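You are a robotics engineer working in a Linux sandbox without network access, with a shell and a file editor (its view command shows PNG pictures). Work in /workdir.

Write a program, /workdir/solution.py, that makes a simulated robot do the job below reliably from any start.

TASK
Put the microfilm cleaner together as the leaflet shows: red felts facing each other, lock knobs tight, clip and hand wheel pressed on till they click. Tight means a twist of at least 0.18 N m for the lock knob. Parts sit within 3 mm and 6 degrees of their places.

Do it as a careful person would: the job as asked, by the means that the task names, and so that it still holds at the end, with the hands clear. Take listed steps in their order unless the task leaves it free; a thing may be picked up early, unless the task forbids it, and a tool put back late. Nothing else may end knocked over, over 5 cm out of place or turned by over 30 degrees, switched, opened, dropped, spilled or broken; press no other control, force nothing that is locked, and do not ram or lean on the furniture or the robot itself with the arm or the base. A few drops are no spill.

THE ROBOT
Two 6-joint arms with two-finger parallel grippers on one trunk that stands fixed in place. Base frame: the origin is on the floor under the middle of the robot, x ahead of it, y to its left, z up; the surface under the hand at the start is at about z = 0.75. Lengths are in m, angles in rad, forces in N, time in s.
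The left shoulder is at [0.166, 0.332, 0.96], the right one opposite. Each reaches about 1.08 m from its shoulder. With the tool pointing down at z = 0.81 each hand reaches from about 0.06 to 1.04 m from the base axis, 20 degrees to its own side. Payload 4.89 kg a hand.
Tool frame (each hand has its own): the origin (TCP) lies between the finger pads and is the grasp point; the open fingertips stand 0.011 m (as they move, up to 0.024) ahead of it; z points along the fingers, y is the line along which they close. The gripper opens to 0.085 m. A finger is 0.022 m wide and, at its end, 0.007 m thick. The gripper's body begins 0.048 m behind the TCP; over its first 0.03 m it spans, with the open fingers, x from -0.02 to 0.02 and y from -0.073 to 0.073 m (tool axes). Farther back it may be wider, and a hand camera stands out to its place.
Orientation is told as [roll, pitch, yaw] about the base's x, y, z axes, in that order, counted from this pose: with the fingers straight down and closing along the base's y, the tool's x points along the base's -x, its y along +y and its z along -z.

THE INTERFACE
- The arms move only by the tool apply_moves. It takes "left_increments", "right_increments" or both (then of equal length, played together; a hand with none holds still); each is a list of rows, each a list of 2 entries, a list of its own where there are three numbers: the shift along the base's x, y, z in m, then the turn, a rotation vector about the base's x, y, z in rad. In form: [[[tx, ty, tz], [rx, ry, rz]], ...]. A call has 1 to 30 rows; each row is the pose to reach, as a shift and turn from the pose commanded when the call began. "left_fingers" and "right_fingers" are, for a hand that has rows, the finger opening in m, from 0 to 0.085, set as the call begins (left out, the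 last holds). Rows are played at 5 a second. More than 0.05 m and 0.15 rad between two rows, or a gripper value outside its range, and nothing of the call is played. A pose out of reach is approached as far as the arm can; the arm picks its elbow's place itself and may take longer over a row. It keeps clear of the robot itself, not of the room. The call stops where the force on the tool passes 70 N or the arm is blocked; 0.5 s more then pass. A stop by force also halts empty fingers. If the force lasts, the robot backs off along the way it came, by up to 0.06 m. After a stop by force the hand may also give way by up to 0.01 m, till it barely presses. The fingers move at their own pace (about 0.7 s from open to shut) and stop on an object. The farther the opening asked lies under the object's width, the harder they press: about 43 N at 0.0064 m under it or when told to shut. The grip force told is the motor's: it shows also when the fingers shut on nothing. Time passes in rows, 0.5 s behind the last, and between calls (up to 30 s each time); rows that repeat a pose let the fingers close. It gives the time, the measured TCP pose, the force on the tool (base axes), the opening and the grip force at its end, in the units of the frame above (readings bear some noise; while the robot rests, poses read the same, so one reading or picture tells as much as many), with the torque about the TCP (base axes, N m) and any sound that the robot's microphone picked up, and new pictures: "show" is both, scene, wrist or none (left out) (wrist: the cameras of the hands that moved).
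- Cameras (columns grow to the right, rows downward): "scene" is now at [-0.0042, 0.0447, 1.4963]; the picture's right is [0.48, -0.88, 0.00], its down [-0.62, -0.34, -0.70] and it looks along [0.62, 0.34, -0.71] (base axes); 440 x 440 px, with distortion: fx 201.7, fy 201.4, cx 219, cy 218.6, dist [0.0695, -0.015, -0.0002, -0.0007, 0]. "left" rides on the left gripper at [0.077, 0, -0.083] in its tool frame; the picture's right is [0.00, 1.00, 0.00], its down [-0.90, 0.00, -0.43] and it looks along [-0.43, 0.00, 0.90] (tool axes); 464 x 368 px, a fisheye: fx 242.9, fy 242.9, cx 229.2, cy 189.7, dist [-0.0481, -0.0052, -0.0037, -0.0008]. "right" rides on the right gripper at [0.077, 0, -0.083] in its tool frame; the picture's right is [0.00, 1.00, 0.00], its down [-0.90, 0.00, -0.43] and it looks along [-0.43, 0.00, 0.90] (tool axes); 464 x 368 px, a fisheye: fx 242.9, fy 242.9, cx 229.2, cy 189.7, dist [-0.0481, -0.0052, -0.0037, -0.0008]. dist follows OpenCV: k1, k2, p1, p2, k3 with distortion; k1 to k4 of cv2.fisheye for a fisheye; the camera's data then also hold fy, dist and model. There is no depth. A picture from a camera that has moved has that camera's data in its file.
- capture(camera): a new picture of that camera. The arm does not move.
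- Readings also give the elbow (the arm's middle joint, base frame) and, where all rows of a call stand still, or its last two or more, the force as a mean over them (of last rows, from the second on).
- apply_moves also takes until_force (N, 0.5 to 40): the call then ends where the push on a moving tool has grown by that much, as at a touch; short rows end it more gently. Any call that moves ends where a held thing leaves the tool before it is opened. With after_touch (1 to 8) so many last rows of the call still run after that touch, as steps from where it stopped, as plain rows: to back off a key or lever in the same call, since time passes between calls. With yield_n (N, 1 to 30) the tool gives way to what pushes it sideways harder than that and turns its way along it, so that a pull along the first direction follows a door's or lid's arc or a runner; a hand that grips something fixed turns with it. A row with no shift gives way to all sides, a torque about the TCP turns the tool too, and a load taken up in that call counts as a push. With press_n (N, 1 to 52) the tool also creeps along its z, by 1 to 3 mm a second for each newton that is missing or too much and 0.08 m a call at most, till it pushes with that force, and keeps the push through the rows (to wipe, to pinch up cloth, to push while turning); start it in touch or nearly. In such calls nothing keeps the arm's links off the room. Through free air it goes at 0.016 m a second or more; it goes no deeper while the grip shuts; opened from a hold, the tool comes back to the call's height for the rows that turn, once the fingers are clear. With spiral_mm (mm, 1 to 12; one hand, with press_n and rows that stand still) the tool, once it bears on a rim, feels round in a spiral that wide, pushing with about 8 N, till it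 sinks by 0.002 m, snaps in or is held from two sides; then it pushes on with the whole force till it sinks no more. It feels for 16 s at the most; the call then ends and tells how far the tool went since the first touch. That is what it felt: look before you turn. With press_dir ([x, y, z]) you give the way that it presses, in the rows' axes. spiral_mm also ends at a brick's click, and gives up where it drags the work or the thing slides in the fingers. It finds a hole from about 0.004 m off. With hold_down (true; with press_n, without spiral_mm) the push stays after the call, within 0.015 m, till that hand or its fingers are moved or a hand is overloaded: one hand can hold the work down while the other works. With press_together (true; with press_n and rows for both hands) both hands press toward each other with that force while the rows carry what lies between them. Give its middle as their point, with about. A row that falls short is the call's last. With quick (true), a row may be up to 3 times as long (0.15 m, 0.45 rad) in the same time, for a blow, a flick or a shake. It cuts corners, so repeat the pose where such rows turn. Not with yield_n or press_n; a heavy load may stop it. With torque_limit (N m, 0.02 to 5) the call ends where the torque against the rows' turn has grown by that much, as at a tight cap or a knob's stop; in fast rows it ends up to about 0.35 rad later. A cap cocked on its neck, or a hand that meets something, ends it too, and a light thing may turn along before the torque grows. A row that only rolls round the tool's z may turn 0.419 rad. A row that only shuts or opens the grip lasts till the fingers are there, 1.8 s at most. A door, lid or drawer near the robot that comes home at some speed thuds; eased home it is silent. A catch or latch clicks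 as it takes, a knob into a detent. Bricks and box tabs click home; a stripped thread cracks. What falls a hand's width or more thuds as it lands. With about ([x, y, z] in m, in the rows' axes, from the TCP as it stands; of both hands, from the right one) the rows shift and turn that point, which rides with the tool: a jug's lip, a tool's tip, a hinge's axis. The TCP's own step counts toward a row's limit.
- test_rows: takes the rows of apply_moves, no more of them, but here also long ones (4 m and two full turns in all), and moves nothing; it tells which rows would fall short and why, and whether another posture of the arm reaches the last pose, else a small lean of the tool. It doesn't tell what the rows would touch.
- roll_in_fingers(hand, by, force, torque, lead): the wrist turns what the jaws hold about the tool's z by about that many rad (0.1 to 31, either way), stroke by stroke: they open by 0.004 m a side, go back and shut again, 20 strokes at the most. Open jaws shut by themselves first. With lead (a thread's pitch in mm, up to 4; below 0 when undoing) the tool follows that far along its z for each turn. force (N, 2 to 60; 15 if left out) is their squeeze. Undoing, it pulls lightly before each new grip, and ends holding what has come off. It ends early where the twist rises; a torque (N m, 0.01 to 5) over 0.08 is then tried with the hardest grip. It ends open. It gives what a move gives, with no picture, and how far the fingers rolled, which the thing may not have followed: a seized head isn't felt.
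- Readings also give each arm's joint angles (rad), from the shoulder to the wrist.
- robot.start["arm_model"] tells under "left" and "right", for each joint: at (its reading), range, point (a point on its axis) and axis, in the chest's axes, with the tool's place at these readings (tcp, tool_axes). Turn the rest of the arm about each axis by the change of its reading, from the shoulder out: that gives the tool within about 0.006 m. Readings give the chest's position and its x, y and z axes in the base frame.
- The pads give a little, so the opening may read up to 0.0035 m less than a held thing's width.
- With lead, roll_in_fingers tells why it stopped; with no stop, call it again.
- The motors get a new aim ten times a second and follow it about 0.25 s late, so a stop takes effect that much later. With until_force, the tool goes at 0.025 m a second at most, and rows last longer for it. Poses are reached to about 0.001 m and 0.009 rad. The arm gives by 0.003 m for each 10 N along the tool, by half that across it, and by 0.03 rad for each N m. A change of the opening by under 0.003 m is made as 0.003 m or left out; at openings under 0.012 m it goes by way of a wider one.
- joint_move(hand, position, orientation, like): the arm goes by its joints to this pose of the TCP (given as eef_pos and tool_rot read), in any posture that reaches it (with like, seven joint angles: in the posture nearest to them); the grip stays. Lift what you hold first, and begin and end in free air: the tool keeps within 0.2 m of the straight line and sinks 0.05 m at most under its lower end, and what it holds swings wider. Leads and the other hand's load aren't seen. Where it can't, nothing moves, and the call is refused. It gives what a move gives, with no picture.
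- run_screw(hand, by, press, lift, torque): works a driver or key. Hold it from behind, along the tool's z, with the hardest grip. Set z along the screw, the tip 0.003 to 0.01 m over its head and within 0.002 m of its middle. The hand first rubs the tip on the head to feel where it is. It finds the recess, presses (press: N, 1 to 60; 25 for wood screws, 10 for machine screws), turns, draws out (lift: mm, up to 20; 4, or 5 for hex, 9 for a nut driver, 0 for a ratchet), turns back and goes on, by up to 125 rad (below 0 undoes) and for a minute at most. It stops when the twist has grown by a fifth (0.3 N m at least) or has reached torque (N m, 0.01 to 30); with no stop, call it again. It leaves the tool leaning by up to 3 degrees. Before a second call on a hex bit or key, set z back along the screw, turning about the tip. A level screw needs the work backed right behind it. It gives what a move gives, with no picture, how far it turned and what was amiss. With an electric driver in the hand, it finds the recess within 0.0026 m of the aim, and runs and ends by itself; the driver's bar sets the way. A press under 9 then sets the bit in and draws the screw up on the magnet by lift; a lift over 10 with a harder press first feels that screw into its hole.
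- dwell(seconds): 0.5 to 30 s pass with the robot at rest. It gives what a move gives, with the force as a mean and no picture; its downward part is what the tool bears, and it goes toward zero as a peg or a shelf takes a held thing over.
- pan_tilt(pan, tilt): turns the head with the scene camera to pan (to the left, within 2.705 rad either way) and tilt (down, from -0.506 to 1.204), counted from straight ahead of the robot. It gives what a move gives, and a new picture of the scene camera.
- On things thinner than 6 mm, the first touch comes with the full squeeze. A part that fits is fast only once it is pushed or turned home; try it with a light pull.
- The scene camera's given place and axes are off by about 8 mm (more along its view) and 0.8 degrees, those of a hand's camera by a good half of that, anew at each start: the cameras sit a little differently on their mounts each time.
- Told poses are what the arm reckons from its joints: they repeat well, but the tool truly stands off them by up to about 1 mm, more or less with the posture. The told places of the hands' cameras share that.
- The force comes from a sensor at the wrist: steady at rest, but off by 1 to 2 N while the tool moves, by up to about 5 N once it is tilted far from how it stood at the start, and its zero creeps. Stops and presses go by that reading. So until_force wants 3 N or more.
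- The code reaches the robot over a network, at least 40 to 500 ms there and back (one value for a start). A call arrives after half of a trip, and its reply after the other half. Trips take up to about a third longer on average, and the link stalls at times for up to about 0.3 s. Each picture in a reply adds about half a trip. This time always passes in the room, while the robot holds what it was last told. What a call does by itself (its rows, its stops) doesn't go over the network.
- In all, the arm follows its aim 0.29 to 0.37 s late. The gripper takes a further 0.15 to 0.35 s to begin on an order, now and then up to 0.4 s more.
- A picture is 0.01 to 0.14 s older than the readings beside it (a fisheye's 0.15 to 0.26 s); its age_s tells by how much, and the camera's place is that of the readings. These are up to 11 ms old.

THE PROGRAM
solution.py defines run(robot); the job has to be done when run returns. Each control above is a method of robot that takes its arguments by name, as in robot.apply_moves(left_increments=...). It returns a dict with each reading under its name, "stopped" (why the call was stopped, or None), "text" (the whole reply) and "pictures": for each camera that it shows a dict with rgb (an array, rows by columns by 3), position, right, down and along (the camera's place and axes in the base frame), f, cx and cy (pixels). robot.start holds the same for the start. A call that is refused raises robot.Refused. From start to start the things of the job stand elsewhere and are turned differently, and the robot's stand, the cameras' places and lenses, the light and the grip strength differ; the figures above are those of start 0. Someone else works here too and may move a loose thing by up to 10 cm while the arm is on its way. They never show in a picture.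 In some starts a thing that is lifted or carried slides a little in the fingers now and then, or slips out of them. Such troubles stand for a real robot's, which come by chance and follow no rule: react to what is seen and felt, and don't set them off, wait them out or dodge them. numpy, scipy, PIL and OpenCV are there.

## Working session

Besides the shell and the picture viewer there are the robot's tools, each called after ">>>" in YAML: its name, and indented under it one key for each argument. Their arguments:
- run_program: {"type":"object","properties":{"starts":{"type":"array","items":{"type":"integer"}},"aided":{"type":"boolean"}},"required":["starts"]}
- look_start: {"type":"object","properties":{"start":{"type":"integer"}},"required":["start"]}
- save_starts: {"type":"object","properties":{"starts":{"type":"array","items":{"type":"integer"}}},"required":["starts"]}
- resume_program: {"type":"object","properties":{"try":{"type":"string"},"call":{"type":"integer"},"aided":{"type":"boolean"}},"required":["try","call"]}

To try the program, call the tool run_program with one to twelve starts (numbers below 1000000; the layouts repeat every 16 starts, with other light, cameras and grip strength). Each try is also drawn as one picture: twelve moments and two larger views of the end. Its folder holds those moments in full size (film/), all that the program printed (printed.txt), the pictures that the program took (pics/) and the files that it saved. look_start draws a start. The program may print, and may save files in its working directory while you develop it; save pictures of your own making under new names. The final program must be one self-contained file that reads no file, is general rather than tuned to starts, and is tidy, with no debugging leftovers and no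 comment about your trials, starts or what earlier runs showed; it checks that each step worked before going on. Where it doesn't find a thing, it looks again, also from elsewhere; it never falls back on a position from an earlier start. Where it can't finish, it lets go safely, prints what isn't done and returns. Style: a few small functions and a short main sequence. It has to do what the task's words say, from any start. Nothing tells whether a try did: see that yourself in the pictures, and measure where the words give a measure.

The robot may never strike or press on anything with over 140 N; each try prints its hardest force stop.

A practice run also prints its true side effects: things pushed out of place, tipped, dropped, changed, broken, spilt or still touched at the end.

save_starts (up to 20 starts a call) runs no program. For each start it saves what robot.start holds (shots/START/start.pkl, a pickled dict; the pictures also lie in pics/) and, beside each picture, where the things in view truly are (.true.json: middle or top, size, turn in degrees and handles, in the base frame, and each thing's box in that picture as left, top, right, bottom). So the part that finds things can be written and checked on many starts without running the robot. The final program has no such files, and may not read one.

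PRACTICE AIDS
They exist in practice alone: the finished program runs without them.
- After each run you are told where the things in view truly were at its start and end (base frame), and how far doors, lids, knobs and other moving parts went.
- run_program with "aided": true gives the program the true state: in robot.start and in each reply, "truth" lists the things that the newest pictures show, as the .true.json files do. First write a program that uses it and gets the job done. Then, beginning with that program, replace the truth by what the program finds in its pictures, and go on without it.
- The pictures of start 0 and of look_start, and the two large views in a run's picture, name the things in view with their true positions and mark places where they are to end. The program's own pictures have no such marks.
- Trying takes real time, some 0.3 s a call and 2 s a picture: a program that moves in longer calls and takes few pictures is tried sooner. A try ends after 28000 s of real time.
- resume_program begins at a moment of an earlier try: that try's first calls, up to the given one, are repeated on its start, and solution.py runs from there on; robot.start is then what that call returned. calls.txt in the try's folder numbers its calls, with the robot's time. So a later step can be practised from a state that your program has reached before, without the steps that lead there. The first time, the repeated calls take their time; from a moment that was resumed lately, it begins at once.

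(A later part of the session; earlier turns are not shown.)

```bash
cd /workdir; cat src/g_*.py src/h_*.py
```

```text
# ---------------------------------------------------------------- looking round

def camera_at(x, y, z, yaw=0.0, lean=0.0):
    return pose(x, y, z, yaw, -lean) @ pose(*-CAMERA)


def measure_deck(bench, deck):
    """Measures from all round where the deck stands and how the camera truly sits on the hand; tells if it could."""
    hand, views = bench.hand, []
    for place in [(-0.06, 0, 0.34),
                  (-0.05, 0.11, 0.2), (-0.02, 0.17, 0.21, -1.5, 0.4), (-0.02, -0.02, 0.2, -1.5),
                  (-0.19, 0, 0.19, 0, 0.4),
                  (-0.05, -0.11, 0.2), (-0.02, -0.17, 0.21, 1.5, 0.4), (-0.02, 0.02, 0.2, 1.5)]:
        hand.follow([deck @ camera_at(*place)], OPEN)
        views.append(hand.look().remount(np.zeros(6)))
        if len(views) == 1:
            deck = path_match(views[0], [deck @ pose(yaw=turn) for turn in np.radians(range(-4, 5))])
    hand.follow([deck @ camera_at(-0.1, 0, 0.33)])
    mount, deck, share = calibrate(views, deck)
    if share > 0.25:
        for part in bench.fitted:
            part.T = deck @ inverse(bench.deck) @ part.T
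        hand.mount, bench.deck, bench.leaflet = mount, deck, find_leaflet(views[0], deck)
    return share > 0.25


def find_deck(bench):
    hand = bench.hand
    for lookout in [hand.aim] + [camera_at(0.45, y, 1.2) for y in (0.4, 0.1, 0.7)]:
        hand.follow([lookout])
        score, deck = spot_deck(hand.look())
        if score > 0.2:
            hand.follow([deck @ camera_at(-0.06, 0, 0.34)])
            score, deck = spot_deck(hand.look())
        if score > 0.6 and measure_deck(bench, deck):
            bench.divider = bench.deck @ pose(0.45)
            return
    raise Trouble('the deck was not found')


def survey(bench):
    """Looks over the whole table."""
    views = []
    for x, y, lean in [(-0.02, -0.38, 0.2), (-0.18, -0.38, 0), (-0.24, -0.22, -0.4), (-0.2, 0, 0),
                       (-0.24, 0.22, -0.4), (-0.18, 0.38, 0), (-0.02, 0.38, 0.2)]:
        bench.travel(bench.deck @ camera_at(x, y, 0.33, 0, lean), OPEN)
        views.append(look(bench))
    bench.divider = find_divider([views[0], views[-1]], bench.deck)
    for view in views:
        observe(bench, view)
    return views


def viewpoints(bench, spot):
    """Three free poses from which the hand looks at the spot: from straight above if it can, then wide apart."""
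    heading, poses = bench.hand.heading(pose(*spot)), []
    for lean, turn in product((0, 0.2, 0.4, 0.6, 0.8), (0, 0.6, -0.6, 1.3, -1.3)):
        heights = (pose(*spot[:2], TABLE_Z, heading + turn, -lean) @ pose(x=0.02, z=z) for z in (0.135, 0.19, 0.26))
        poses += list(islice((T for T in heights if bench.room([T], OPEN) > BERTH + 5 * MM), 1))
    rays, nearness = np.array([unit(apply(T, CAMERA) - spot) for T in poses]), np.zeros(len(poses))
    for _ in poses[:3]:
        i = np.argmin(nearness.clip(np.cos(0.6)))
        nearness = np.maximum(nearness, rays @ rays[i])
        yield poses[i]


def inspect(bench, step, spot):
    """The step's part next to the spot: at a glance if it stands there untouched, else from three sides."""
    def off(part, spot=spot):
        return np.linalg.norm((part.middle() - spot)[:2])

    views = []
    for part in bench.loose:
        if part.name == step.name and off(part) < 0.03:
            part.score = 0      # any fresh sighting replaces it
    for T in viewpoints(bench, spot):
        bench.travel(T, OPEN)
        views.append(look(bench))
        found = [part for part in observe(bench, views[-1]) if part.name == step.name and off(part) < 0.03]
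        if found and step.words not in bench.trail:
            return min(found, key=off)
    placed = find_in_place(bench, step, views)
    if placed:
        bench.loose = [part for part in bench.loose if off(part, placed.middle()) > 0.04] + [placed]
        return placed
    found = observe_closely(bench, step, views) if views else []
    return min((part for part in found if off(part) < 0.15), key=off, default=None)


def likely_spots(bench, step):
    """Where to look for a step's part: where it was left, where it was seen, wherever its colours show."""
    def known():
        parts = [part for part in bench.loose if part.name == step.name]
        return [part.middle() for part in sorted(parts, key=lambda part: apart(part.T, bench.deck @ step.seat))]

    if step.words in bench.trail:
        yield bench.trail[step.words].middle()
    yield from known()
    views = survey(bench)
    yield from known()
    needed = Counter(later.name for later in bench.steps_left() if later.name != step.name)
    seen = Counter(part.name for part in bench.loose)
    others = [part for part in bench.loose if seen[part.name] <= needed[part.name]]
    for view in views:
        votes = [evidence(bench, view, PINS, others)]
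        yield from hot_spots(bench, Part(step.name, np.eye(4)), [view], votes, np.array([0.02]))


def locate(bench, step):
    """A freshly seen part for the step; after a mishap it may lie in any way."""
    visited = []
    for spot in likely_spots(bench, step):
        if all(np.linalg.norm((spot - other)[:2]) > 0.03 for other in visited):
            visited.append(spot)
            part = inspect(bench, step, spot)
            if part:
                if part.kind.reversible and part.T[2, 2] * bench.trail.get(step.words, part).T[2, 2] < -0.5:
                    part.T = part.flipped(part.T)       # the way up that it was left
                part.step, bench.trail[step.words] = step, part
                if part.name == 'lock knob':
                    check_bore(part)
                return part
    raise Trouble('the part was not found')


# ---------------------------------------------------------------- taking and setting down

GAP = 0.018                 # by which the jaws are wider than a part as they come down round it
FIRM_HOLD = 140 * MM ** 2   # of a part between the pads


def jaw_width(part, grasp):
    body = part.kind.solids[0]
    return round(2 * body.half[0] if body.round else np.ptp(part.hull @ unit(grasp[:3, 1] * [1, 1, 0])), 4)


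def held_area(part, grasp):
    """How much of the part's side lies between the pads."""
    body, along = part.kind.solids[0], unit(np.cross(grasp[:3, 1], [0, 0, 1]))
    width, steps = 0.004 if body.round else abs(along @ body.half), np.linspace(-0.9, 0.9, 10)
    points = body.centre + grid(steps, steps)[:, :2] @ [width * along, [0, 0, body.half[2]]]
    x, _, z = apply(inverse(grasp), points).T
    between = (np.abs(x) < 0.01) & (z > 2 * MM - tip_depth(jaw_width(part, grasp))) & (z < 0.012)
    return between.mean() * 4 * width * body.half[2]


def approach(T):
    """Poses by which the hand comes to a grasp at T: down, and where it leans, in along its fingers."""
    poised = T @ pose(z=0.025 * (tilt_of(T) > 0.1))
    return [raised(poised, 0.05), raised(poised, 0.02), poised, T]


def grasps(part, upright):
    """Poses of the hand, in the part's frame, that hold it, each with what it costs in sureness."""
    body, tumbled = part.kind.solids[0], tilt_of(part.T) > 0.5
    long = body.half[0] > 0.04
    yaws = np.arange(0, 2 * PI, PI / 6 if body.round else PI if upright or long else PI / 2)
    leans = [0] if upright else np.arange(-12, 12) * PI / 12 if tumbled else np.arange(-4, 5) * 0.15
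    cants = [0] if upright or tumbled or body.round else np.arange(-2, 3) * 0.15
    shifts = [0, -0.028, 0.028] if long and not upright else [0]
    heights = [part.kind.grip_z - PAD] + [body.centre[2]] * int(tumbled) + [0] * int(tumbled and long)
    backs = [0] if upright else np.arange(5) * 2.5 * MM
    for yaw, lean, cant, x, z, back in product(yaws, leans, cants, shifts, heights, backs):
        grasp = pose(x + body.centre[0] * abs(np.cos(yaw)), 0, z, yaw, -lean, cant) @ pose(z=PAD + back)
        hold = held_area(part, grasp) / FIRM_HOLD if tilt_of(part.T @ grasp) < 1.1 else 0
        if hold > 0.3:
            balls = hand_balls(jaw_width(part, grasp) + GAP)
            centres = np.array([apply(inverse(part.T) @ T, balls[:, :3]) for T in approach(part.T @ grasp)])
            if (distance(part.kind.solids, centres) - balls[:, 3]).min() > 0:
                thin_way = not body.round and abs(np.sin(yaw)) > 0.5
                yield grasp, 0.03 * max(0, 1 - hold) + 0.3 * back + 0.01 * abs(cant) + 0.2 * abs(x) + 0.006 * thin_way


def plan(bench, part, places, upright):
    """The grasp and the place that leave the hand most room; None where none is free."""
    def merit(way, shut, wide):
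        T = way[-1]
        room = min(bench.room([T], shut, part), bench.room(way, wide, part))
        return min(room, 0.012) - 0.0005 * abs(bench.hand.roll(T)) - 0.005 * tilt_of(T) ** 2 if room > 0 else -np.inf

    options, best, choice = [], -np.inf, None
    for grasp, cost in grasps(part, upright):
        width, T = jaw_width(part, grasp), part.T @ grasp
        options.append((merit([raised(T, 0.03)] + approach(T), width, width + GAP) - cost, grasp, width))
    for (taking, grasp, width), place in product(sorted(options, key=lambda option: -option[0]), places):
        if taking + 0.012 > best and tilt_of(place @ grasp) < 1.1:
            total = taking + merit([raised(place @ grasp, dz) for dz in (0.06, 0.02, 0)], width, width + 0.004)
            if total > best:
                best, choice = total, (grasp, place)
    return choice


def measure(part, view):
    """Refines the part's pose with a nearer view, if it is still there."""
    T, match = fit(part, [view], ON_TABLE)
    if match < 0.4 or apart(T, part.T) > 0.005:
        raise Trouble('the part is no longer where it was seen')
    part.views.append(view)
    stands = tilt_of(part.T) < 0.01 and part.T[2, 3] < TABLE_Z + 0.003
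    part.T = fit(part, part.views, ON_TABLE if stands else FREE)[0]


def squared(part, grasp):
    """The grasp once the jaws have drawn the part into their middle and square to their pads."""
    across, pad = unit(grasp[:3, 1] * [1, 1, 0]), apply(grasp, [0, 0, -PAD])
    if not part.kind.solids[0].round:
        across = across.round()
    T = pose(*pad - across * (across @ pad))
    T[:3, :3] = Rotation.from_rotvec(np.cross(grasp[:3, 1], across)).as_matrix() @ grasp[:3, :3]
    return T @ pose(z=PAD)


def grip(bench, part, grasp):
    """Shuts the fingers on the part."""
    hand, part.width = bench.hand, jaw_width(part, grasp)
    bench.travel(bench.above(approach(part.T @ grasp)[-2], part.width + GAP), part.width + GAP)
    measure(part, hand.look())
    *_, poised, goal = approach(part.T @ grasp)
    hand.follow([raised(poised, hand.aim[2, 3] - poised[2, 3])])
    if (hand.feel(poised) or apart(poised, goal) > MM and hand.feel(goal)) and apart(hand.aim, goal) > 0.003:
        raise Trouble('the fingers met something on their way down')
    measure(part, hand.look())
    part.grasp = squared(part, inverse(part.T) @ hand.measured())
    if abs(hand.grip(0) - part.width) > 0.0055:
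        raise Trouble('the jaws did not shut on the part')


def check_hold(bench):
    if bench.hand.opening() < bench.load.width - 0.007:
        raise Trouble('the part slipped out of the fingers')


def lift(bench, part):
    hand, bench.load = bench.hand, part
    hand.fast = False
    stopped = hand.feel(bench.above(hand.aim, part.width), force=15)
    check_hold(bench)
    if stopped:
        raise Trouble('the part does not come free')


def check_load(bench):
    """Looks whether the carried part has slid down or rolled between the pads, and allows for a small shift."""
    check_hold(bench)
    part, view = bench.load, bench.hand.look()
    part.T = view.hand @ inverse(part.grasp)
    may_roll = part.kind.solids[0].round and part.kind.symmetry > 0
    spread = IN_HAND + [0, 0, 0, 0.6 * may_roll, 0, 0]
    fits = [fit(Part(part.name, raised(part.T, -slide * MM)), [view], spread, view.hand, (2.5, 2.5, 1.5, 1.5))
            for slide in (0, 2.5, 5, 7.5)]
    T, match = max(fits, key=lambda f: f[1])
    slide = part.T[2, 3] - T[2, 3] if match > fits[0][1] + 0.12 else 0
    if match < (0.6 if slide > 2 * MM else 0.42) or slide > (1.5 if part.name == 'felt pad block' else 8) * MM:
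        raise Trouble('the part has shifted in the fingers')
    part.grasp = pose(z=slide, yaw=may_roll * yaw_of(inverse(T) @ part.T)) @ part.grasp


def let_go(bench, part):
    hand, bench.load = bench.hand, None
    opening = part.width + (0.012 if bench.room([hand.aim], part.width + 0.012, part) > 2 * MM else 0.004)
    hand.grip(opening)
    hand.follow([bench.above(hand.aim, opening)])


def free_spots(bench, part):
    """Places on the table with room all round: the nearest first, or for a fallen part the roomiest."""
    spots = apply(bench.deck, grid(np.arange(-0.25, 0.11, 0.03), np.arange(-0.45, 0.46, 0.03), [-DECK_HEIGHT]))
    room = bench.gaps(as_balls(spots + [0, 0, 0.02], part.radius), part)
    spans = np.linalg.norm((spots - bench.hand.base)[:, :2], axis=1)
    costs = np.linalg.norm(spots - part.T[:3, 3], axis=1) - 4 * room.clip(max=0.11) * (tilt_of(part.T) > 1)
    return [spots[i] for i in np.argsort(costs) if room[i] > 0.05 and 0.4 < spans[i] < 0.78]


def set_down(bench, place):
    hand, part = bench.hand, bench.load
    hand.feel(raised(place @ part.grasp, -0.006), force=4)
    part.T = place
    let_go(bench, part)


def can_stand_up(bench, part, place):
    """Whether the leaning hand could come at the part from its top if it lay in this place."""
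    middle, yaw = apply(place, [0, 0, part.height / 2]), np.arctan2(*place[1::-1, 2])
    T = pose(*middle, yaw, 0.7) @ pose(z=PAD + 0.01)
    return any(bench.room(approach(T @ pose(yaw=turn)), 0.05, part) > 0 for turn in (0, PI))


def ferry_plan(bench, part, seat):
    """How to stand the part up on a free spot; failing that, to lay it on its side, or to move it as it lies."""
    hand, spots = bench.hand, free_spots(bench, part)[:32:8]
    lying = pose(yaw=PI - np.arctan2(*part.T[1::-1, 2])) @ pose(*-part.T[:3, 3]) @ part.T
    on_side = [pose(pitch=-PI / 2), pose(yaw=PI, pitch=PI / 2)] if tilt_of(part.T) > 2 else []
    for attitudes in [pose(yaw=hand.roll(seat))], on_side, [lying] if tilt_of(part.T) > 1 else []:
        places = [part.resting(pose(*spot, hand.heading(pose(*spot)) + turn) @ attitude)
                  for spot, turn, attitude in product(spots, (0, -0.9, 0.9, -1.8, 1.8), attitudes)]
        places = [T for T in places if abs(T[2, 2]) > 0.5 or can_stand_up(bench, part, T)]
        choice = plan(bench, part, places, upright=False) if places else None
        if choice:
            return choice
    return None


def tip_over(bench, clip):
    """Pushes a clip that stands on its edge flat with the shut fingertips."""
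    hand, top = bench.hand, pose(*clip.middle() + [0, 0, 0.014 + tip_depth(0)], np.arctan2(*clip.T[1::-1, 2]))
    ways = [[top @ pose(side * x, 0, z, yaw) for x, z in ((0.023, -0.007), (-0.005, -0.002))]
            for side, yaw in product((1, -1), (0, PI))]
    start, end = max(ways, key=lambda way: min(bench.room(way, 0, clip), BERTH))
    if bench.room([start, end], 0, clip) < 0:
        return drag(bench, clip)
    bench.travel(bench.above(start, 0), 0)
    if not hand.feel(start):
        hand.feel(end)
    return hand.follow([raised(hand.aim, 0.04)])


def drag(bench, part):
    """Slides a part that the jaws cannot get round towards the open, with the shut fingertips on its top."""
    hand, hull = bench.hand, apply(part.T, part.hull)
    top = pose(*part.middle()[:2], hull[:, 2].max() + tip_depth(0))

    def merit(shift):
        gaps = [bench.gaps(as_balls(hull + k * shift + [0, 0, 0.008]), part).min() for k in (0.3, 0.6, 1)]
        return np.minimum(gaps, 0.06).sum() - 0.1 * apart(pose(*shift) @ top, bench.deck)

    shift = max(outline(disc(80, 0, 0), 1, 16), key=merit)
    touch = max((top @ pose(yaw=yaw) for yaw in np.arange(12) * PI / 6),
                key=lambda T: min(bench.room([T, pose(*shift) @ T], 0, part), BERTH) - MM * abs(hand.roll(T)))
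    if bench.room([touch, pose(*shift) @ touch], 0, part) < 0:
        raise Trouble('the part cannot be reached')
    bench.travel(bench.above(raised(touch, 0.01), 0), 0)
    if hand.feel(raised(touch, -0.008), force=4):
        hand.move(pose(*shift) @ hand.aim, step=0.004, press_n=6)
        part.T = pose(*shift) @ part.T
    hand.follow([raised(hand.aim, 0.04)])


def ferry(bench, wanted):
    """Moves what lies on a part's seat, or the part to where the upright hand can take it, or what hems it in."""
    if wanted.name == 'pad clip' and abs(wanted.T[2, 1]) > 0.9:
        return tip_over(bench, wanted)
    seat = bench.deck @ wanted.step.seat
    in_the_way = [part for part in bench.loose if part.overlaps(Part(wanted.name, seat))]
    neighbours = [part for part in bench.loose if apart(part.T, wanted.T) < 0.07 + part.radius]
    for part in in_the_way + sorted(neighbours, key=lambda part: apart(part.T, wanted.T)):
        choice = ferry_plan(bench, part, seat)
        if choice:
            grip(bench, part, choice[0])
            lift(bench, part)
            bench.travel(bench.above(choice[1] @ part.grasp, part.width))
            check_hold(bench)
            return set_down(bench, choice[1])
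    return drag(bench, wanted)


def put_by(bench):
    """Sets the carried part down on a free spot, the way up that it is."""
    part = bench.load
    for spot, turn in product(free_spots(bench, part), (0, 1, -1, 2, -2)):
        place = part.resting(pose(*spot, turn) @ pose(*-part.T[:3, 3]) @ part.T)
        T = raised(place @ part.grasp, 0.01)
        if abs(bench.hand.roll(T)) < 1.5 and bench.room([T], part.width + GAP) > BERTH:
            bench.travel(bench.above(T, part.width))
            return set_down(bench, place)


def free_hand(bench):
    """After a mishap: puts down what the fingers still hold and lifts the hand clear."""
    hand, part = bench.hand, bench.load
    if part:
        part.T, lost_at = (T @ inverse(part.grasp) for T in (hand.measured(), hand.earlier))
        if hand.grip(0) < part.width - 0.007:
            part.T = part.resting(lost_at)
        elif not hand.feel(bench.above(hand.aim, part.width), force=15):
            put_by(bench)
        bench.load = None
    if hand.reply['left_grip_force'] > 3:
        hand.grip(hand.opening() + 0.008)
    hand.feel(raised(hand.aim, max(0.0, TABLE_Z + 0.13 - hand.aim[2, 3])), force=15)
```

```bash
cd /workdir; cat src/i_*.py src/j_*.py; sed -n 1,214p src/a_model.py
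```

```text
# ---------------------------------------------------------------- fitting

def seats(bench, step):
    """The poses in which a part may take its place."""
    n = KINDS[step.name].symmetry or 12
    return [bench.deck @ step.seat @ pose(yaw=2 * PI * k / n) for k in range(n)]


def on_pin(bench, part):
    """Whether the part stands in its place, however it is turned there and whether or not it is fast."""
    off = inverse(bench.deck @ part.step.seat) @ part.T
    return np.hypot(*off[:2, 3]) < 2.7 * MM and abs(off[2, 3]) < part.step.rest + 2.5 * MM and tilt_of(off) < 0.08


def at_seat(bench, part):
    n = part.kind.symmetry
    turn = wrap(n * yaw_of(inverse(bench.deck @ part.step.seat) @ part.T)) / n if n in (1, 2) else 0
    return on_pin(bench, part) and abs(turn) < 0.06


def lower(bench, seat, step):
    """Lowers the carried part on to its pin or into its slot; tells whether it went all the way."""
    hand, part = bench.hand, bench.load
    goal, felt = seat @ part.grasp, part.name == 'felt pad block'

    def home():
        check_hold(bench)
        return hand.measured()[2, 3] - goal[2, 3] - step.rest < min(0.006, max(0.0035, (step.entry - step.rest) / 2))

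    if felt:    # down past the other felt at a distance, then up to its face
        off = seat @ pose(-0.004, 0, step.entry + 0.005) @ part.grasp
        hand.follow([raised(off, hand.aim[2, 3] - off[2, 3])])
        if hand.feel(off, force=4):
            return False
    hand.follow([raised(goal, hand.aim[2, 3] - goal[2, 3])])
    hand.feel(raised(goal, -0.004))
    if not home() and not felt:
        hand.play([hand.aim] * 3, press_n=8, spiral_mm=3)
        hand.feel(raised(hand.aim, goal[2, 3] - 0.004 - hand.aim[2, 3]))
    return home()


def insert(bench, seat, step):
    """Carries the part over and sets it in; where it catches, tries again, a felt a little nearer the middle."""
    part = bench.load
    for shift in (0, MM, 2 * MM):
        bench.travel(bench.above(raised(seat @ part.grasp, step.entry), part.width))
        check_load(bench)
        if lower(bench, seat @ pose(shift * (part.name == 'felt pad block')), step):
            part.T, bench.load = seat, None
            return
        lift(bench, part)
    raise Trouble('the part does not go in')


def twist(hand, axis):
    """Turns the knob on in small steps with the hardest grip; tells whether it came tight."""
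    slack = hand.reply['left_ft_torque'][2]
    hand.grip(0)
    for _ in range(6):
        hand.play([turned(hand.aim, axis, -0.05)] * 2)
        if hand.reply['left_ft_torque'][2] - slack > TIGHT:
            return True
    return False


def tighten(bench, part):
    """Runs the gripped knob down its stud in long strokes with a light grip, then twists it tight."""
    hand, axis, light = bench.hand, bench.deck @ part.step.seat, part.width - 3 * MM
    lowest = axis[2, 3] + part.kind.grip_z
    hand.move(raised(hand.aim, -MM), light)
    for _ in range(14):
        angle = hand.roll(hand.aim) + ROLL_LIMIT - 0.1
        end = raised(turned(hand.aim, axis, -angle), -angle / (2 * PI) * THREAD_PITCH)
        stopped = hand.move(end, turn=0.4, torque_limit=0.15)
        hand.grip(part.width + 0.009)
        z = np.clip(hand.measured()[2, 3], lowest, lowest + part.step.rest - MM)
        hand.move(pose(*axis[:2, 3], z, hand.heading(hand.aim) + (ROLL_LIMIT - 0.1) * (not stopped)), turn=0.4)
        if stopped and twist(hand, axis):
            hand.fast = True
            return
        hand.grip(light)
    raise Trouble('the knob does not come tight')


def press_home(bench, part):
    """Presses on the part with the shut fingertips, harder step by step, till it clicks."""
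    hand = bench.hand
    x, z = (-0.003, 0.019) if part.name == 'hand wheel' else (0, 0.012)
    touch = min((part.T @ pose(x, 0, z + tip_depth(0), yaw) for yaw in (0, PI)), key=lambda T: abs(hand.roll(T)))
    bench.travel(raised(touch, 0.04), 0)
    hand.feel(raised(touch, -0.003), force=5)
    while not hand.fast and hand.reply['left_force'][2] < 52 and hand.aim[2, 3] > touch[2, 3] - 0.025:
        hand.move(raised(hand.aim, -0.003), step=0.0015)
    hand.follow([raised(touch, 0.04)])
    if not hand.fast:
        if part.kind.reversible:    # upside down it looks the same but cannot click
            part.T = part.flipped(part.T)
        raise Trouble('the part does not click')


def bring_home(bench, part, grasp, seat):
    """Grips the part and sets it in, or turns it right where it is already in; screws a knob down."""
    hand, step = bench.hand, part.step
    already_in = step.rest and on_pin(bench, part)
    grip(bench, part, grasp)
    if part.name == 'lock knob':
        seat = seat @ pose(yaw=ROLL_LIMIT - 0.2 - hand.roll(seat @ grasp))
    if not already_in:
        lift(bench, part)
        insert(bench, seat, step)
    elif part.name == 'hand wheel':
        hand.move(turned(hand.aim, seat, 1.15 * wrap(yaw_of(seat) - yaw_of(part.T))), torque_limit=0.5)
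    part.T = seat
    if part.name == 'lock knob':
        tighten(bench, part)
    let_go(bench, part)


def accept(bench, part):
    bench.loose = [other for other in bench.loose if other is not part]
    bench.fitted.append(part)
    bench.hand.fast, part.views = False, []


def doubt_felts(bench, view=None):
    """Takes up again the steps of those fitted felts that the view, if there is one, does not show."""
    for felt in [part for part in bench.fitted if part.name == 'felt pad block']:
        if view is None or not find_in_place(bench, felt.step, [view]):
            bench.fitted.remove(felt)
            bench.loose.append(felt)


def check_seat(bench, part):
    """Looks whether the part sits in its place, and after a felt whether the other still does."""
    bench.travel(raised(bench.hand.aim, 0.02), 0.06)
    view = look(bench)
    seen = find_in_place(bench, part.step, [view])
    if not seen or not at_seat(bench, seen):
        raise Trouble('the part does not seem to sit in its place')
    accept(bench, part)
    if part.name == 'felt pad block':
        doubt_felts(bench, view)


def do_step(bench, step):
    """Takes a step on from where it stands: fits its part, or first brings it to where the hand can take it."""
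    part = locate(bench, step)
    placed = at_seat(bench, part)
    if placed and (bench.hand.fast or not step.rest):
        return accept(bench, part)
    if not placed or part.name == 'lock knob':
        choice = plan(bench, part, seats(bench, step), upright=True) if tilt_of(part.T) < 0.5 else None
        if choice is None:
            return ferry(bench, part)
        bring_home(bench, part, *choice)
    if step.rest and not bench.hand.fast:
        press_home(bench, part)
    return check_seat(bench, part)


# ---------------------------------------------------------------- main sequence

def park_right_arm(robot):
    shift = np.array([0.3, -0.5, 1.05]) - robot.start['right_eef_pos']
    n = int(np.linalg.norm(shift) / 0.04) + 1
    robot.apply_moves(right_increments=[[(shift * k / n).tolist(), [0, 0, 0]] for k in range(1, n + 1)])


def assemble(bench):
    """Works through the leaflet's steps, taking a step up again after a mishap."""
    tries, mishap = Counter(), False
    while bench.steps_left():
        step = bench.steps_left()[0]
        tries[step.words] += 1
        if tries[step.words] > MOST_TRIES:
            raise Trouble(f'the {step.words} could not be fitted')
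        try:
            if mishap:
                free_hand(bench)
                mishap = False
            if tries[step.words] % 5 == 0:      # the deck may have been pushed
                bench.travel(bench.deck @ camera_at(-0.1, 0, 0.33), OPEN)
                measure_deck(bench, bench.deck)
            do_step(bench, step)
        except (Trouble, ValueError, bench.hand.robot.Refused) as trouble:
            print(f'{step.words}: {trouble}')
            mishap = True
            if step.name == 'felt pad block' and np.hypot(*(bench.hand.aim - bench.deck @ step.seat)[:2, 3]) < 0.08:
                doubt_felts(bench)


def withdraw(bench):
    """Empties the hand and takes it up, clear of the cleaner."""
    with suppress(Trouble, bench.hand.robot.Refused):
        if bench.deck is not None:
            free_hand(bench)
            bench.travel(bench.deck @ camera_at(-0.1, 0, 0.25), OPEN)


def run(robot):
    bench = Bench(Hand(robot))
    try:
        park_right_arm(robot)
        find_deck(bench)
        survey(bench)
        assemble(bench)
        print('The cleaner is put together.')
    except (Trouble, ValueError, robot.Refused) as trouble:
        print(f'Stopped: {trouble}. Not done:', ', '.join(step.words for step in bench.steps_left()))
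    withdraw(bench)
"""Puts the microfilm cleaner together with the left arm, in the order of the leaflet.

Poses are 4 x 4 matrices in the base frame. The hand's frame sits at the TCP, with z up the
fingers, y along their closing line and the camera on the -x side. A part's frame sits in the
middle of its foot. The deck's frame sits in the middle of its top, x towards the leaflet.
"""
from collections import Counter, namedtuple
from contextlib import suppress
from copy import copy
from functools import cached_property, lru_cache
from itertools import islice, product

import cv2
import numpy as np
from scipy.ndimage import gaussian_filter1d
from scipy.optimize import least_squares
from scipy.spatial.transform import Rotation

MM = 0.001
PI = np.pi
TABLE_Z = 0.75
DECK_HEIGHT = 0.03
THREAD_PITCH = 1 * MM
TIGHT = 0.27        # N m: the twist of 0.18 that is asked for, with a margin
MOST_TRIES = 12     # for one step


class Trouble(Exception):
    """A step did not work."""


# ---------------------------------------------------------------- geometry

def pose(x=0.0, y=0.0, z=0.0, yaw=0.0, pitch=0.0, roll=0.0):
    """A pose, or an array of poses if the arguments are arrays."""
    values = np.stack(np.broadcast_arrays(x, y, z, roll, pitch, yaw), -1)
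    T = np.zeros(values.shape[:-1] + (4, 4))
    axes = Rotation.from_euler('xyz', values[..., 3:].reshape(-1, 3)).as_matrix()
    T[..., :3, :3], T[..., :3, 3], T[..., 3, 3] = axes.reshape(T[..., :3, :3].shape), values[..., :3], 1
    return T


def apply(T, points):
    return np.asarray(points) @ T[:3, :3].T + T[:3, 3]


def inverse(T):
    return np.linalg.inv(T)


def raised(T, dz):
    return pose(z=dz) @ T


def turned(T, axis, angle):
    """T turned about the plumb line through another pose."""
    centre = pose(*axis[:3, 3])
    return centre @ pose(yaw=angle) @ inverse(centre) @ T


def wrap(angle):
    return (angle + PI) % (2 * PI) - PI


def yaw_of(T):
    return np.arctan2(T[1, 0] - T[0, 1], T[0, 0] + T[1, 1])


def tilt_of(T):
    return np.arccos(np.clip(T[2, 2], -1, 1))


def apart(A, B):
    return np.linalg.norm(A[:3, 3] - B[:3, 3])


def unit(v):
    return v / (np.linalg.norm(v, axis=-1, keepdims=True) + 1e-12)


def grid(xs, ys, zs=(0.0,)):
    return np.stack(np.meshgrid(xs, ys, zs, indexing='ij'), -1).reshape(-1, 3)


Solid = namedtuple('Solid', 'round centre half colour')


def box(dx, dy, z0, z1, colour=None, x=0.0, y=0.0):
    """An upright box, given in mm."""
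    return Solid(False, np.array([x, y, (z0 + z1) / 2]) * MM, np.array([dx, dy, z1 - z0]) * MM / 2, colour)


def disc(d, z0, z1, colour=None, x=0.0, y=0.0):
    """An upright cylinder, given in mm."""
    return box(d, d, z0, z1, colour, x, y)._replace(round=True)


def distance(solids, points):
    """Signed distance from points to the nearest of the solids."""
    nearest = np.inf
    for s in solids:
        q = np.abs(points - s.centre)
        if s.round:
            q = np.stack([np.hypot(q[..., 0], q[..., 1]), q[..., 2]], -1) - s.half[1:]
        else:
            q = q - s.half
        nearest = np.minimum(nearest, np.linalg.norm(np.maximum(q, 0), axis=-1) + np.minimum(q.max(-1), 0))
    return nearest


def outline(s, end, n):
    """The polygon of a solid's foot (end -1) or top (end 1)."""
    a = np.arange(n) * 2 * PI / n
    ring = np.c_[np.cos(a), np.sin(a)]
    return s.centre + s.half * np.c_[ring if s.round else ring / np.abs(ring).max(1, keepdims=True), np.full(n, end)]


def rim(s, z, n):
    """Points round a solid's side at height z, clear of its corners, with their outward normals."""
    if s.round:
        a = (np.arange(n) + 0.5) * 2 * PI / n
        normal = np.c_[np.cos(a), np.sin(a), 0 * a]
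        points = normal * s.half
    else:
        normal = np.repeat([[1, 0, 0], [0, 1, 0], [-1, 0, 0], [0, -1, 0]], n // 4, 0).astype(float)
        along = np.tile(np.linspace(-0.75, 0.75, n // 4), 4)[:, None] * np.cross([0, 0, 1], normal)
        points = (normal + along) * s.half
    return points + [s.centre[0], s.centre[1], z], normal


# ---------------------------------------------------------------- the kit

# solids: the first is the one that the jaws take; grip_z: the TCP's height over the foot in a grip;
# symmetry: how many turns about its axis leave the part as it was (0: any); reversible: whether it
# looks the same upside down
Kind = namedtuple('Kind', 'solids holes grip_z symmetry reversible')
KINDS = {
    'film platter': Kind([disc(25.2, 3, 38, 'grey'), disc(22.6, 38, 39, 'grey'), disc(100.6, 0, 3, 'grey')],
                         [box(8.3, 8.3, 0, 39)], 37 * MM, 4, False),
    'film roll': Kind([disc(57, 0.5, 34.5, 'dark'), disc(33, 0, 35, 'grey')], [disc(25.6, 0, 35)], 35 * MM, 0, True),
    'empty core': Kind([disc(50, 0, 35, 'yellow')], [disc(25.6, 0, 35)], 35 * MM, 0, True),
    'lock knob': Kind([disc(32, 0.5, 15.3, 'brass'), disc(26.2, 0, 18.5, 'brass')], [disc(7, 0, 9)], 28 * MM, 0, False),
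    'felt pad block': Kind([box(15.6, 30.2, 0, 40.3, 'grey', x=-2.2), box(4.4, 28.3, 0.6, 40, 'red', x=7.8)],
                           [], 46 * MM, 1, True),
    'pad clip': Kind([box(96, 28, 0, 12, 'orange')],
                     [disc(6.5, 0, 12, x=37), disc(6.5, 0, 12, x=-37)], 27 * MM, 2, True),
    'dust roller': Kind([disc(34, 0, 39, 'blue')], [disc(8.4, 0, 39)], 38 * MM, 0, True),
    'guide roller': Kind([disc(20, 1.5, 40, 'grey'), disc(24, 40, 41, 'grey'), disc(24.4, 0.5, 1.5, 'grey')],
                         [disc(6.2, 0.5, 41)], 40 * MM, 0, True),
    'hand wheel': Kind([disc(50.4, 1.8, 16.6, 'red'), disc(45, 0, 19.8, 'red'), disc(8.5, 19.8, 40, 'dark', x=16)],
                       [], 27 * MM, 1, False),
}

PINS = [disc(11, 0, 47.5, x=33, y=85), disc(11, 0, 47.5, x=33, y=-85),
        disc(11, 0, 50, x=-54, y=42), disc(11, 0, 50, x=-54, y=-32),
        disc(7.5, 0, 39, x=-54, y=110), disc(5.5, 0, 39, x=-54, y=-70), disc(7, 0, 18, x=-54, y=-126)]
DECK = [box(180, 320, -30, 0), box(50, 39, 0, 8, x=-54, y=5), *PINS]
FILM_PATH = np.array([[26.4, 113.9], [-53.9, 129.2], [-68.1, 123], [-73, 110.1], [-54, 25], [-54, -15],
                      [-67, -70], [-59.9, -81.9], [20, -107.6]]) * MM

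# The leaflet is a tent card; its frame lies in the sloping face, x up from the middle of its foot.
LEAFLET_SLOPE = pose(pitch=-np.radians(63))
LEAFLET = [box(297, 420, -300, 0, x=148.5)]
DIVIDER = [box(1000, 3000, -30, 1000, x=500)]

# seat: the part's place in the deck's frame; entry: how far above that it meets its pin or slot;
# rest: how far above it the part stops till it is screwed or pressed home
Step = namedtuple('Step', 'words name seat entry rest')


def make_step(words, name, x, y, z, top, yaw=0, rest=0):
    return Step(words, name, pose(x * MM, y * MM, z * MM, np.radians(yaw)), (top - z) * MM, rest * MM)


STEPS = [
    make_step('feed platter', 'film platter', 33, 85, 3, 47.5),
    make_step('take-up platter', 'film platter', 33, -85, 3, 47.5),
    make_step('film roll', 'film roll', 33, 85, 6, 47.5),
    make_step('empty core', 'empty core', 33, -85, 6, 47.5),
    make_step('feed lock knob', 'lock knob', 33, 85, 42, 47.5, rest=5.5),
    make_step('take-up lock knob', 'lock knob', 33, -85, 42, 47.5, rest=5.5),
    make_step('far felt', 'felt pad block', -43.6, 5, 0, 8, yaw=180),
    make_step('near felt', 'felt pad block', -64.4, 5, 0, 8),
    make_step('pad clip', 'pad clip', -54, 5, 41, 50, yaw=90, rest=2),
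    make_step('dust roller', 'dust roller', -54, 110, 3, 39),
    make_step('guide roller', 'guide roller', -54, -70, 3, 39),
    make_step('hand wheel', 'hand wheel', -54, -126, 3, 18, yaw=-90, rest=2),
]


class Part:
    """One part of the kit, where it was last seen, and how well it showed there."""

    def __init__(self, name, T, score=1.0, step=None, views=()):
        self.name, self.kind, self.T, self.score, self.step = name, KINDS[name], T, score, step
        self.hull = np.vstack([outline(s, end, 16) for s in self.kind.solids for end in (-1, 1)])
        self.height = self.hull[:, 2].max()
        self.radius = np.hypot(self.hull[:, 0], self.hull[:, 1]).max()
        self.views = list(views)        # the pictures that its pose rests on
        self.grasp = self.width = None

    def middle(self):
        return apply(self.T, [0, 0, self.height / 2])

    def flipped(self, T):
        return T @ pose(z=self.height, roll=PI)

    def resting(self, T, level=TABLE_Z):
        """T raised or lowered till the part's lowest point lies at this level."""
        return raised(T, level - apply(T, self.hull)[:, 2].min())

    def overlaps(self, other):
        return min(distance(a.kind.solids, apply(inverse(a.T) @ b.T, np.vstack([b.hull, b.hull.mean(0)]))).min()
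                   for a, b in ((self, other), (other, self))) < 0
```

```bash
cd /workdir; cat dev/pp.py dev/u3.py dev/u7.py dev/mk.py dev/rec.py dev/drop.py; ls runs/037_start3022 runs/037_start3022/pics runs/037_start3027 runs/037_start3027/film; ls runs | grep 037
```

```text
import sys, cv2, numpy as np, os
ims=[]
for a in sys.argv[1:]:
    run,idx=a.split(':')
    for i in idx.split(','):
        im=cv2.imread(f'/workdir/runs/{run}/pics/{int(i):03d}_left.png'); cv2.putText(im,f'{run[-3:]} {i}',(5,15),0,0.5,(0,255,255),1); ims.append(im)
n=int(os.environ.get('N',4))
while len(ims)%n: ims.append(ims[0]*0)
cv2.imwrite('/tmp/a.png',np.vstack([np.hstack(ims[i:i+n]) for i in range(0,len(ims),n)]))
from d import *
import re
for run in sum((runs(p) for p in sys.argv[1:]),[]):
    R=rec(run); rs=R['rec']; D=R['extra']['deck']
    for l in open(f'runs/{run}/log.txt'):
        if not(l.startswith('!!') and ('drop' in l or 'left the tool' in l or 'slipped' in l)): continue
        w=l[3:].split(':')[0]; step=[s for s in STEPS if s.words==w]
        if not step or not KINDS[step[0].name].reversible: continue
        name=step[0].name; call=int(re.search(r'call (\d+)',l)[1]); stop=np.array([float(x) for x in l[l.rindex('[')+1:l.rindex(']')].split()])
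        def tr(r):
            if not r.get('trail',{}).get(w): return
            T=r['trail'][w][1]; ts=[t for t in r['truth'] if t['name']==name and np.linalg.norm(t['centre']-T[:3,3])<0.035]
            if not ts or np.linalg.norm((state_pose(r['state'])-T)[:2,3])>0.08: return
            t=min(ts,key=lambda t:np.linalg.norm(t['centre']-T[:3,3])); return inverse(D)@T,t['tilt'],apply(inverse(D),t['centre'])*1e3
        b=[x for x in (tr(r) for r in rs if r['tag']=='grip' and r['call']<call) if x]; a=[x for x in (tr(r) for r in rs if r['tag']=='grip' and r['call']>call) if x]
        if not a or not b: continue
        T0,t0,c0=b[-1]; T1,t1,c1=a[0]; d=unit((stop-c0)[:2])
        L=inverse(D)@[r for r in rs if r['call']>call][0]['trail'][w][1]
        land=L[:2,3]*1e3-(0 if run>='027' else min(45,np.linalg.norm((stop-c0)[:2]))*d)
        if 30<t1<150 and (t0<10 or t0>170):
            nxt=[x for x in a if x[1]<10 or x[1]>170]; ly=[x for x in a if 30<x[1]<150]
            if nxt and len(ly)==2:
                ok=abs(nxt[0][1]-t0)<20; e=unit(T1[:2,2])*(1 if ok else -1); disp=c1[:2]-land
                s=f"{run[-3:]} {'H' if 'drop' in l else 'R'} {w[:10]:10} h {stop[2]+30-KINDS[name].grip_z*1e3:3.0f} {'ok ' if ok else 'BAD'} along {e@d:5.2f} disp {e@disp:4.0f} of {np.linalg.norm(disp):3.0f}"
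                if 'felt' in w: s+=f" red z {T1[2,0]:4.1f} turn cue {-T1[2,0]*(e@L[:2,0]):5.2f} n.n {T1[:2,0]@L[:2,0]:5.2f}"
                print(s)
from d import *
name=sys.argv[1]; H=int(sys.argv[2]); S=int(os.environ.get('S',460)); f=S/2/H; ims=[]
for a in sys.argv[3:]:
    run,idx=a.split(':'); R=rec(run)
    for i in map(int,idx.split(',')):
        r=R['rec'][i]; v=view(r,R['extra']['mount']); ts=[t for t in r['truth'] if name in t['name']]
        if ts: t=min(ts,key=lambda t:np.linalg.norm((t['centre']-v.hand[:3,3])[:2])); c=v.project(np.array(t['centre'])); tl=t['tilt']
        else: c=v.project(v.hand[:3,3]-[0,0,0.02]); tl='?'
        M=np.array([[f,0,f*(H-c[0])],[0,f,f*(H-c[1])]])
        im=u8(cv2.warpAffine(v.rgb,M,(S,S),flags=cv2.INTER_CUBIC)); cv2.putText(im,f"{run[-3:]} #{i} tilt {tl}",(5,15),0,0.5,(255,255,0),1); ims.append(im)
n=int(os.environ.get('N',4))
while len(ims)%n: ims.append(ims[0]*0)
cv2.imwrite('/tmp/a.png',np.vstack([np.hstack(ims[i:i+n]) for i in range(0,len(ims),n)])[...,::-1])
"""python3 dev/mk.py RUN CALL exp.py : solution.py that takes up RUN's state at CALL and runs exp(bench)"""
from d import *
import base64
run,call,exp=sys.argv[1],int(sys.argv[2]),sys.argv[3]
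R=rec(run); r=[x for x in R['rec'] if x['call']<=call][-1]
s=int(run.split('start')[1]); st=pickle.load(open(f'shots/{s%16}/start.pkl','rb'))
R['extra'].pop('gains',0); S=dict(R['extra'],loose=r['loose'],fitted=r['fitted'],trail=r.get('trail',{}),load=r.get('load'),arm=st['arm_model'])
def L(x): return x.tolist() if isinstance(x,(np.ndarray,np.generic)) else {k:L(v) for k,v in x.items()} if isinstance(x,dict) else [L(v) for v in x] if isinstance(x,(list,tuple)) else x
code=''.join(open(f).read() for f in sorted(glob.glob('src/*.py')))+open('dev/rec.py').read()+f"\nS={L(S)!r}\n"+'''
def _run(robot):
    robot.start = dict(robot.start); robot.start.setdefault('arm_model', S['arm']); robot.start.setdefault('chest position', [0, 0, 0.96])
    if 'left_eef_pos' not in robot.start: robot.start.update(robot.dwell(seconds=0.5))
    robot.last = robot.start
    b = Bench(Hand(robot)); A = np.array
    b.hand.mount, b.deck, b.leaflet, b.divider = A(S['mount']), A(S['deck']), A(S['leaflet']), A(S['divider'])
    b.loose = [Part(n, A(T), s) for n, T, s in S['loose']]; b.fitted = [Part(n, A(T)) for n, T in S['fitted']]
    for p, k in zip(b.fitted, STEPS): p.step = k
    for k, (n, T, G) in S['trail'].items():
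        p = min([p for p in b.loose if p.name == n and apart(p.T, A(T)) < 0.001] or [Part(n, A(T))], key=lambda p: apart(p.T, A(T)))
        b.trail[k] = p; p.step = [s for s in STEPS if s.words == k][0]
        if G is not None: p.grasp = A(G); p.width = jaw_width(p, p.grasp)
        if S['load'] and p.step is b.steps_left()[0]: b.load = p
    exp(b)
def tell(b, name, what=''):
    b.hand.look(); h = b.hand.reply
    _log(what, [(np.round(apply(inverse(b.deck), t['centre']) * 1e3, 1).tolist(), t['yaw'], t['tilt']) for t in ROB[0].truth if t['name'] == name], 'hand', _uv(h['left_eef_pos']), h['left_force'], h['left_ft_torque'], h['left_opening'], 'call', ROB[0].n)
'''+open(exp).read()
open('solution.py','w').write(code)


# ---------------------------------------------------------------- DEV recorder
import pickle as _pickle, time as _time, traceback as _tb, sys as _sys
REC = []
class Recorder:
    def __init__(s, robot):
        s._r = robot; s.start = robot.start; s.Refused = robot.Refused; s.last = robot.start; s.truth = robot.start.get('truth', []); s.n = 0
    def __getattr__(s, name):
        f = getattr(s._r, name)
        def call(**kw):
            s.n += 1
            o = f(**kw)
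            if name == 'capture':
                s.truth = o.get('truth', []); fr = _sys._getframe(2); fr = fr.f_back if fr.f_code.co_name == 'look' else fr; b = BENCH[0]
                REC.append(dict(tag=fr.f_code.co_name, pic=o['pictures'][kw['camera']], truth=s.truth, call=s.n,
                                loose=[(p.name, p.T.copy(), p.score) for p in b.loose], fitted=[(p.name, p.T.copy()) for p in b.fitted],
                                trail={k: (p.name, p.T.copy(), p.grasp) for k, p in b.trail.items()}, done=[p.step.words for p in b.fitted], load=b.load and (b.load.name, b.load.T.copy(), b.load.grasp),
                                state={k: v for k, v in s.last.items() if k.startswith('left') or k == 'clock'}))
            elif name != 'test_rows':
                s.last = o
                if o.get('heard'): _log('   [heard]', o['clock'], o['heard'])
                F = np.linalg.norm(o['left_force'])
                if F > 30: _log('   [force]', o['clock'], o['left_force'], _sys._getframe(3).f_code.co_name, _sys._getframe(4).f_code.co_name)
            return o
        return call
BENCH = [None]; ROB = [None]
_out = open('log.txt', 'w'); _print = print
def _log(*a): _print(' '.join(map(str, a)).replace('np.float64', '').replace('np.', '').replace('array', ''), file=_out, flush=True)
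def print(*a):
    r = ROB[0]; b = BENCH[0]
    s = ' '.join(map(str, a)).replace('the arm was stopped in', '').replace('(left hand)', '')
    _log('!!', s, 'call', r.n, 't', r.last['clock'], _uv(r.last['left_eef_pos']))
    if 'put together' not in s: _print(s[:200 if 'Not done' in s else 70])
def _uv(p): return np.round(apply(inverse(BENCH[0].deck), p) * 1e3) if BENCH[0].deck is not None else ''
def _true(part):
    ts = [t for t in ROB[0].truth if t['name'] == part.name]
    if not ts: return ''
    t = min(ts, key=lambda t: np.linalg.norm(part.middle() - t['centre'])); n = part.kind.symmetry
    H = BENCH[0].hand.measured(); dy = np.radians(t['yaw'] + 90 * part.name.startswith('felt')) - yaw_of(part.T)
    return f" | true {np.round(H[:3,:3].T @ (t['centre'] - part.middle()) / MM, 1)} tilt {t['tilt']}/{np.degrees(tilt_of(part.T)):.0f}" + (f" dyaw {np.degrees(wrap(dy * n) / n):.1f}" if n else '')
_FIT = [0] * 4
def _wrap(name, after):
    f = globals()[name]
    def g(*a, **k):
        before = BENCH[0].load.grasp.copy() if BENCH[0] and BENCH[0].load else None
        try: o = f(*a, **k)
        except Trouble:
            if name in ('measure', 'check_load'): _log('   ', name, 'failed, match', _FIT[::-1], '#', len(REC) - 1, _true(a[0] if name == 'measure' else a[0].load))
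            raise
        after(o, before, *a); return o
    globals()[name] = g
def _slide(before, b):
    D = b.load.grasp; G = inverse(before) @ D
    return '' if np.allclose(before, D) else f"SLID {np.round(apply(inverse(D), [0,0,0]) * 1e3 - apply(inverse(before), [0,0,0]) * 1e3, 1)} rot {np.round(np.degrees(Rotation.from_matrix(G[:3,:3]).as_rotvec()), 1)}"
_wrap('fit', lambda o, _, *a: (_FIT.insert(0, round(o[1], 2)), _FIT.pop()))
_wrap('inspect', lambda o, _, b, step, spot: _log(f"{step.words} t {b.hand.reply['clock']} call {ROB[0].n} #{len(REC) - 1} spot {_uv(spot)} ->", o and (f"{_uv(o.middle())} views {len(o.views)}" + _true(o)), 'loose', len(b.loose)))
_wrap('measure', lambda o, _, p, v: _log('    measure', round(_FIT[0], 2), _true(p)))
_wrap('check_load', lambda o, before, b: _log('    load', _FIT[::-1], f'#{len(REC) - 1}', _slide(before, b), _true(b.load)))
_wrap('lower', lambda o, _, b, seat, step: _log('    lower', o, np.round((b.hand.measured() - seat @ b.load.grasp)[:3, 3] / MM - [0, 0, step.rest / MM], 1), 'call', ROB[0].n))
_wrap('twist', lambda o, _, h, ax: _log('    twist', o, h.reply['left_ft_torque'], round(h.roll(h.aim), 2)))
_wrap('find_in_place', lambda o, _, b, s, v: _log('    in place', s.words, len(v), o and (at_seat(b, o), round(colour_share(o, o.views), 2), round(fit(o, o.views, ON_TABLE)[1], 2), _true(o)), f'#{len(REC) - 1}'))
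_wrap('ferry_plan', lambda o, _, b, p, s: _log('    ferry', p.name, o and (round(tilt_of(p.T @ o[0]), 2), round(tilt_of(o[1] @ o[0]), 2), _uv(o[1][:3, 3]))))
_wrap('calibrate', lambda o, _, *a: _log('calibrated', np.round(o[0] * 1e3, 1), round(o[2], 2)))
_Bench = Bench
def Bench(hand):
    BENCH[0] = _Bench(hand); return BENCH[0]
_run = run
def run(robot):
    r = ROB[0] = Recorder(robot); t0 = _time.process_time()
    try:
        _run(r)
    except Exception:
        _log(_tb.format_exc()); _print(_tb.format_exc()[-400:])
    b = BENCH[0]; _log('END clock', r.last['clock'], 'cpu', round(_time.process_time() - t0, 1))
    _pickle.dump(dict(rec=REC, extra=dict(mount=b.hand.mount, deck=b.deck, leaflet=b.leaflet, divider=b.divider)), open('rec.pkl', 'wb'))


# ---------------------------------------------------------------- DEV: lets go of carried parts
_follow = Hand.follow; _DROPPED = Counter(); _RNG = [None]; DROP_P = 0.55
def _dropping(self, corners, opening=None):
    b = BENCH[0]
    if _RNG[0] is None: _RNG[0] = np.random.default_rng(int(ROB[0].start['pictures']['left']['rgb'].sum()) + SEED)
    if b.load and _sys._getframe(1).f_code.co_name == 'travel' and len(corners) > 5:
        w = b.steps_left()[0].words; _DROPPED[w] += 1
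        if _DROPPED[w] == 1 and _RNG[0].random() < DROP_P:
            k = int(len(corners) * _RNG[0].random() ** 0.8)
            _follow(self, corners[:k + 1])
            self.play(corners[k + 1:k + 4] or [self.aim] * 3, b.load.width + 0.005)
            self.grip(0); self.earlier = corners[min(k + 1, len(corners) - 1)]
            _log('   DROP', w, _uv(self.aim[:3, 3]))
            raise Trouble('drop')
    return _follow(self, corners, opening)
Hand.follow = _dropping
_say = print
def print(*a):
    s = ' '.join(map(str, a))
    if 'Stopped' in s or 'put together' in s: _say(s[:90])
    else: _log('!!', s[:90], 'call', ROB[0].n, 't', ROB[0].last['clock'], _uv(ROB[0].last['left_eef_pos']))
runs/037_start3022:
calls.txt
film
film.png
pics
printed.txt
solution.py

runs/037_start3022/pics:
000_left.json
000_left.png
000_right.json
000_right.png
000_scene.json
000_scene.png
004_left.json
004_left.png
006_left.json
006_left.png
009_left.json
009_left.png
011_left.json
011_left.png
014_left.json
014_left.png
016_left.json
016_left.png
019_left.json
019_left.png
021_left.json
021_left.png
024_left.json
024_left.png
026_left.json
026_left.png
030_left.json
030_left.png
033_left.json
033_left.png
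035_left.json
035_left.png
038_left.json
038_left.png
040_left.json
040_left.png
043_left.json
043_left.png
045_left.json
045_left.png
048_left.json
048_left.png
050_left.json
050_left.png
054_left.json
054_left.png
060_left.json
060_left.png
068_left.json
068_left.png
070_left.json
070_left.png
073_left.json
073_left.png
076_left.json
076_left.png
082_left.json
082_left.png
089_left.json
089_left.png
091_left.json
091_left.png
094_left.json
094_left.png
099_left.json
099_left.png
109_left.json
109_left.png
112_left.json
112_left.png
114_left.json
114_left.png
117_left.json
117_left.png
120_left.json
120_left.png
125_left.json
125_left.png
132_left.json
132_left.png
134_left.json
134_left.png
136_left.json
136_left.png
140_left.json
140_left.png
149_left.json
149_left.png
151_left.json
151_left.png
154_left.json
154_left.png
156_left.json
156_left.png
161_left.json
161_left.png
170_left.json
170_left.png
172_left.json
172_left.png
175_left.json
175_left.png
177_left.json
177_left.png
180_left.json
180_left.png
185_left.json
185_left.png
195_left.json
195_left.png
197_left.json
197_left.png
199_left.json
199_left.png
202_left.json
202_left.png
205_left.json
205_left.png
209_left.json
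209_left.png
216_left.json
216_left.png
218_left.json
218_left.png
220_left.json
220_left.png
223_left.json
223_left.png
228_left.json
228_left.png
274_left.json
274_left.png
276_left.json
276_left.png
279_left.json
279_left.png
282_left.json
282_left.png
286_left.json
286_left.png
323_left.json
323_left.png
325_left.json
325_left.png
327_left.json
327_left.png
331_left.json
331_left.png
340_left.json
340_left.png
342_left.json
342_left.png
344_left.json
344_left.png
346_left.json
346_left.png
349_left.json
349_left.png
358_left.json
358_left.png
360_left.json
360_left.png
362_left.json
362_left.png
364_left.json
364_left.png
368_left.json
368_left.png
376_left.json
376_left.png
378_left.json
378_left.png
380_left.json
380_left.png
383_left.json
383_left.png
387_left.json
387_left.png
389_left.json
389_left.png
391_left.json
391_left.png
393_left.json
393_left.png
395_left.json
395_left.png
397_left.json
397_left.png
399_left.json
399_left.png
401_left.json
401_left.png
405_left.json
405_left.png
407_left.json
407_left.png
409_left.json
409_left.png
411_left.json
411_left.png
414_left.json
414_left.png
417_left.json
417_left.png
419_left.json
419_left.png
422_left.json
422_left.png
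424_left.json
424_left.png
428_left.json
428_left.png
436_left.json
436_left.png
438_left.json
438_left.png
441_left.json
441_left.png
443_left.json
443_left.png
446_left.json
446_left.png
450_left.json
450_left.png
458_left.json
458_left.png
460_left.json
460_left.png
462_left.json
462_left.png
465_left.json
465_left.png
470_left.json
470_left.png
478_left.json
478_left.png
480_left.json
480_left.png
482_left.json
482_left.png
485_left.json
485_left.png
489_left.json
489_left.png
503_left.json
503_left.png
505_left.json
505_left.png
507_left.json
507_left.png
510_left.json
510_left.png
514_left.json
514_left.png
521_left.json
521_left.png
523_left.json
523_left.png
525_left.json
525_left.png
528_left.json
528_left.png
532_left.json
532_left.png
538_left.json
538_left.png
540_left.json
540_left.png
542_left.json
542_left.png
545_left.json
545_left.png
550_left.json
550_left.png
562_left.json
562_left.png

runs/037_start3027:
calls.txt
film
film.png
pics
printed.txt
solution.py

runs/037_start3027/film:
00_0s.png
01_34s.png
02_68s.png
03_110s.png
04_158s.png
05_226s.png
06_280s.png
07_391s.png
08_539s.png
09_698s.png
10_778s.png
11_898s.png
037_start3016
037_start3017
037_start3018
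037_start3019
037_start3020
037_start3021
037_start3022
037_start3023
037_start3024
037_start3025
037_start3026
037_start3027
```

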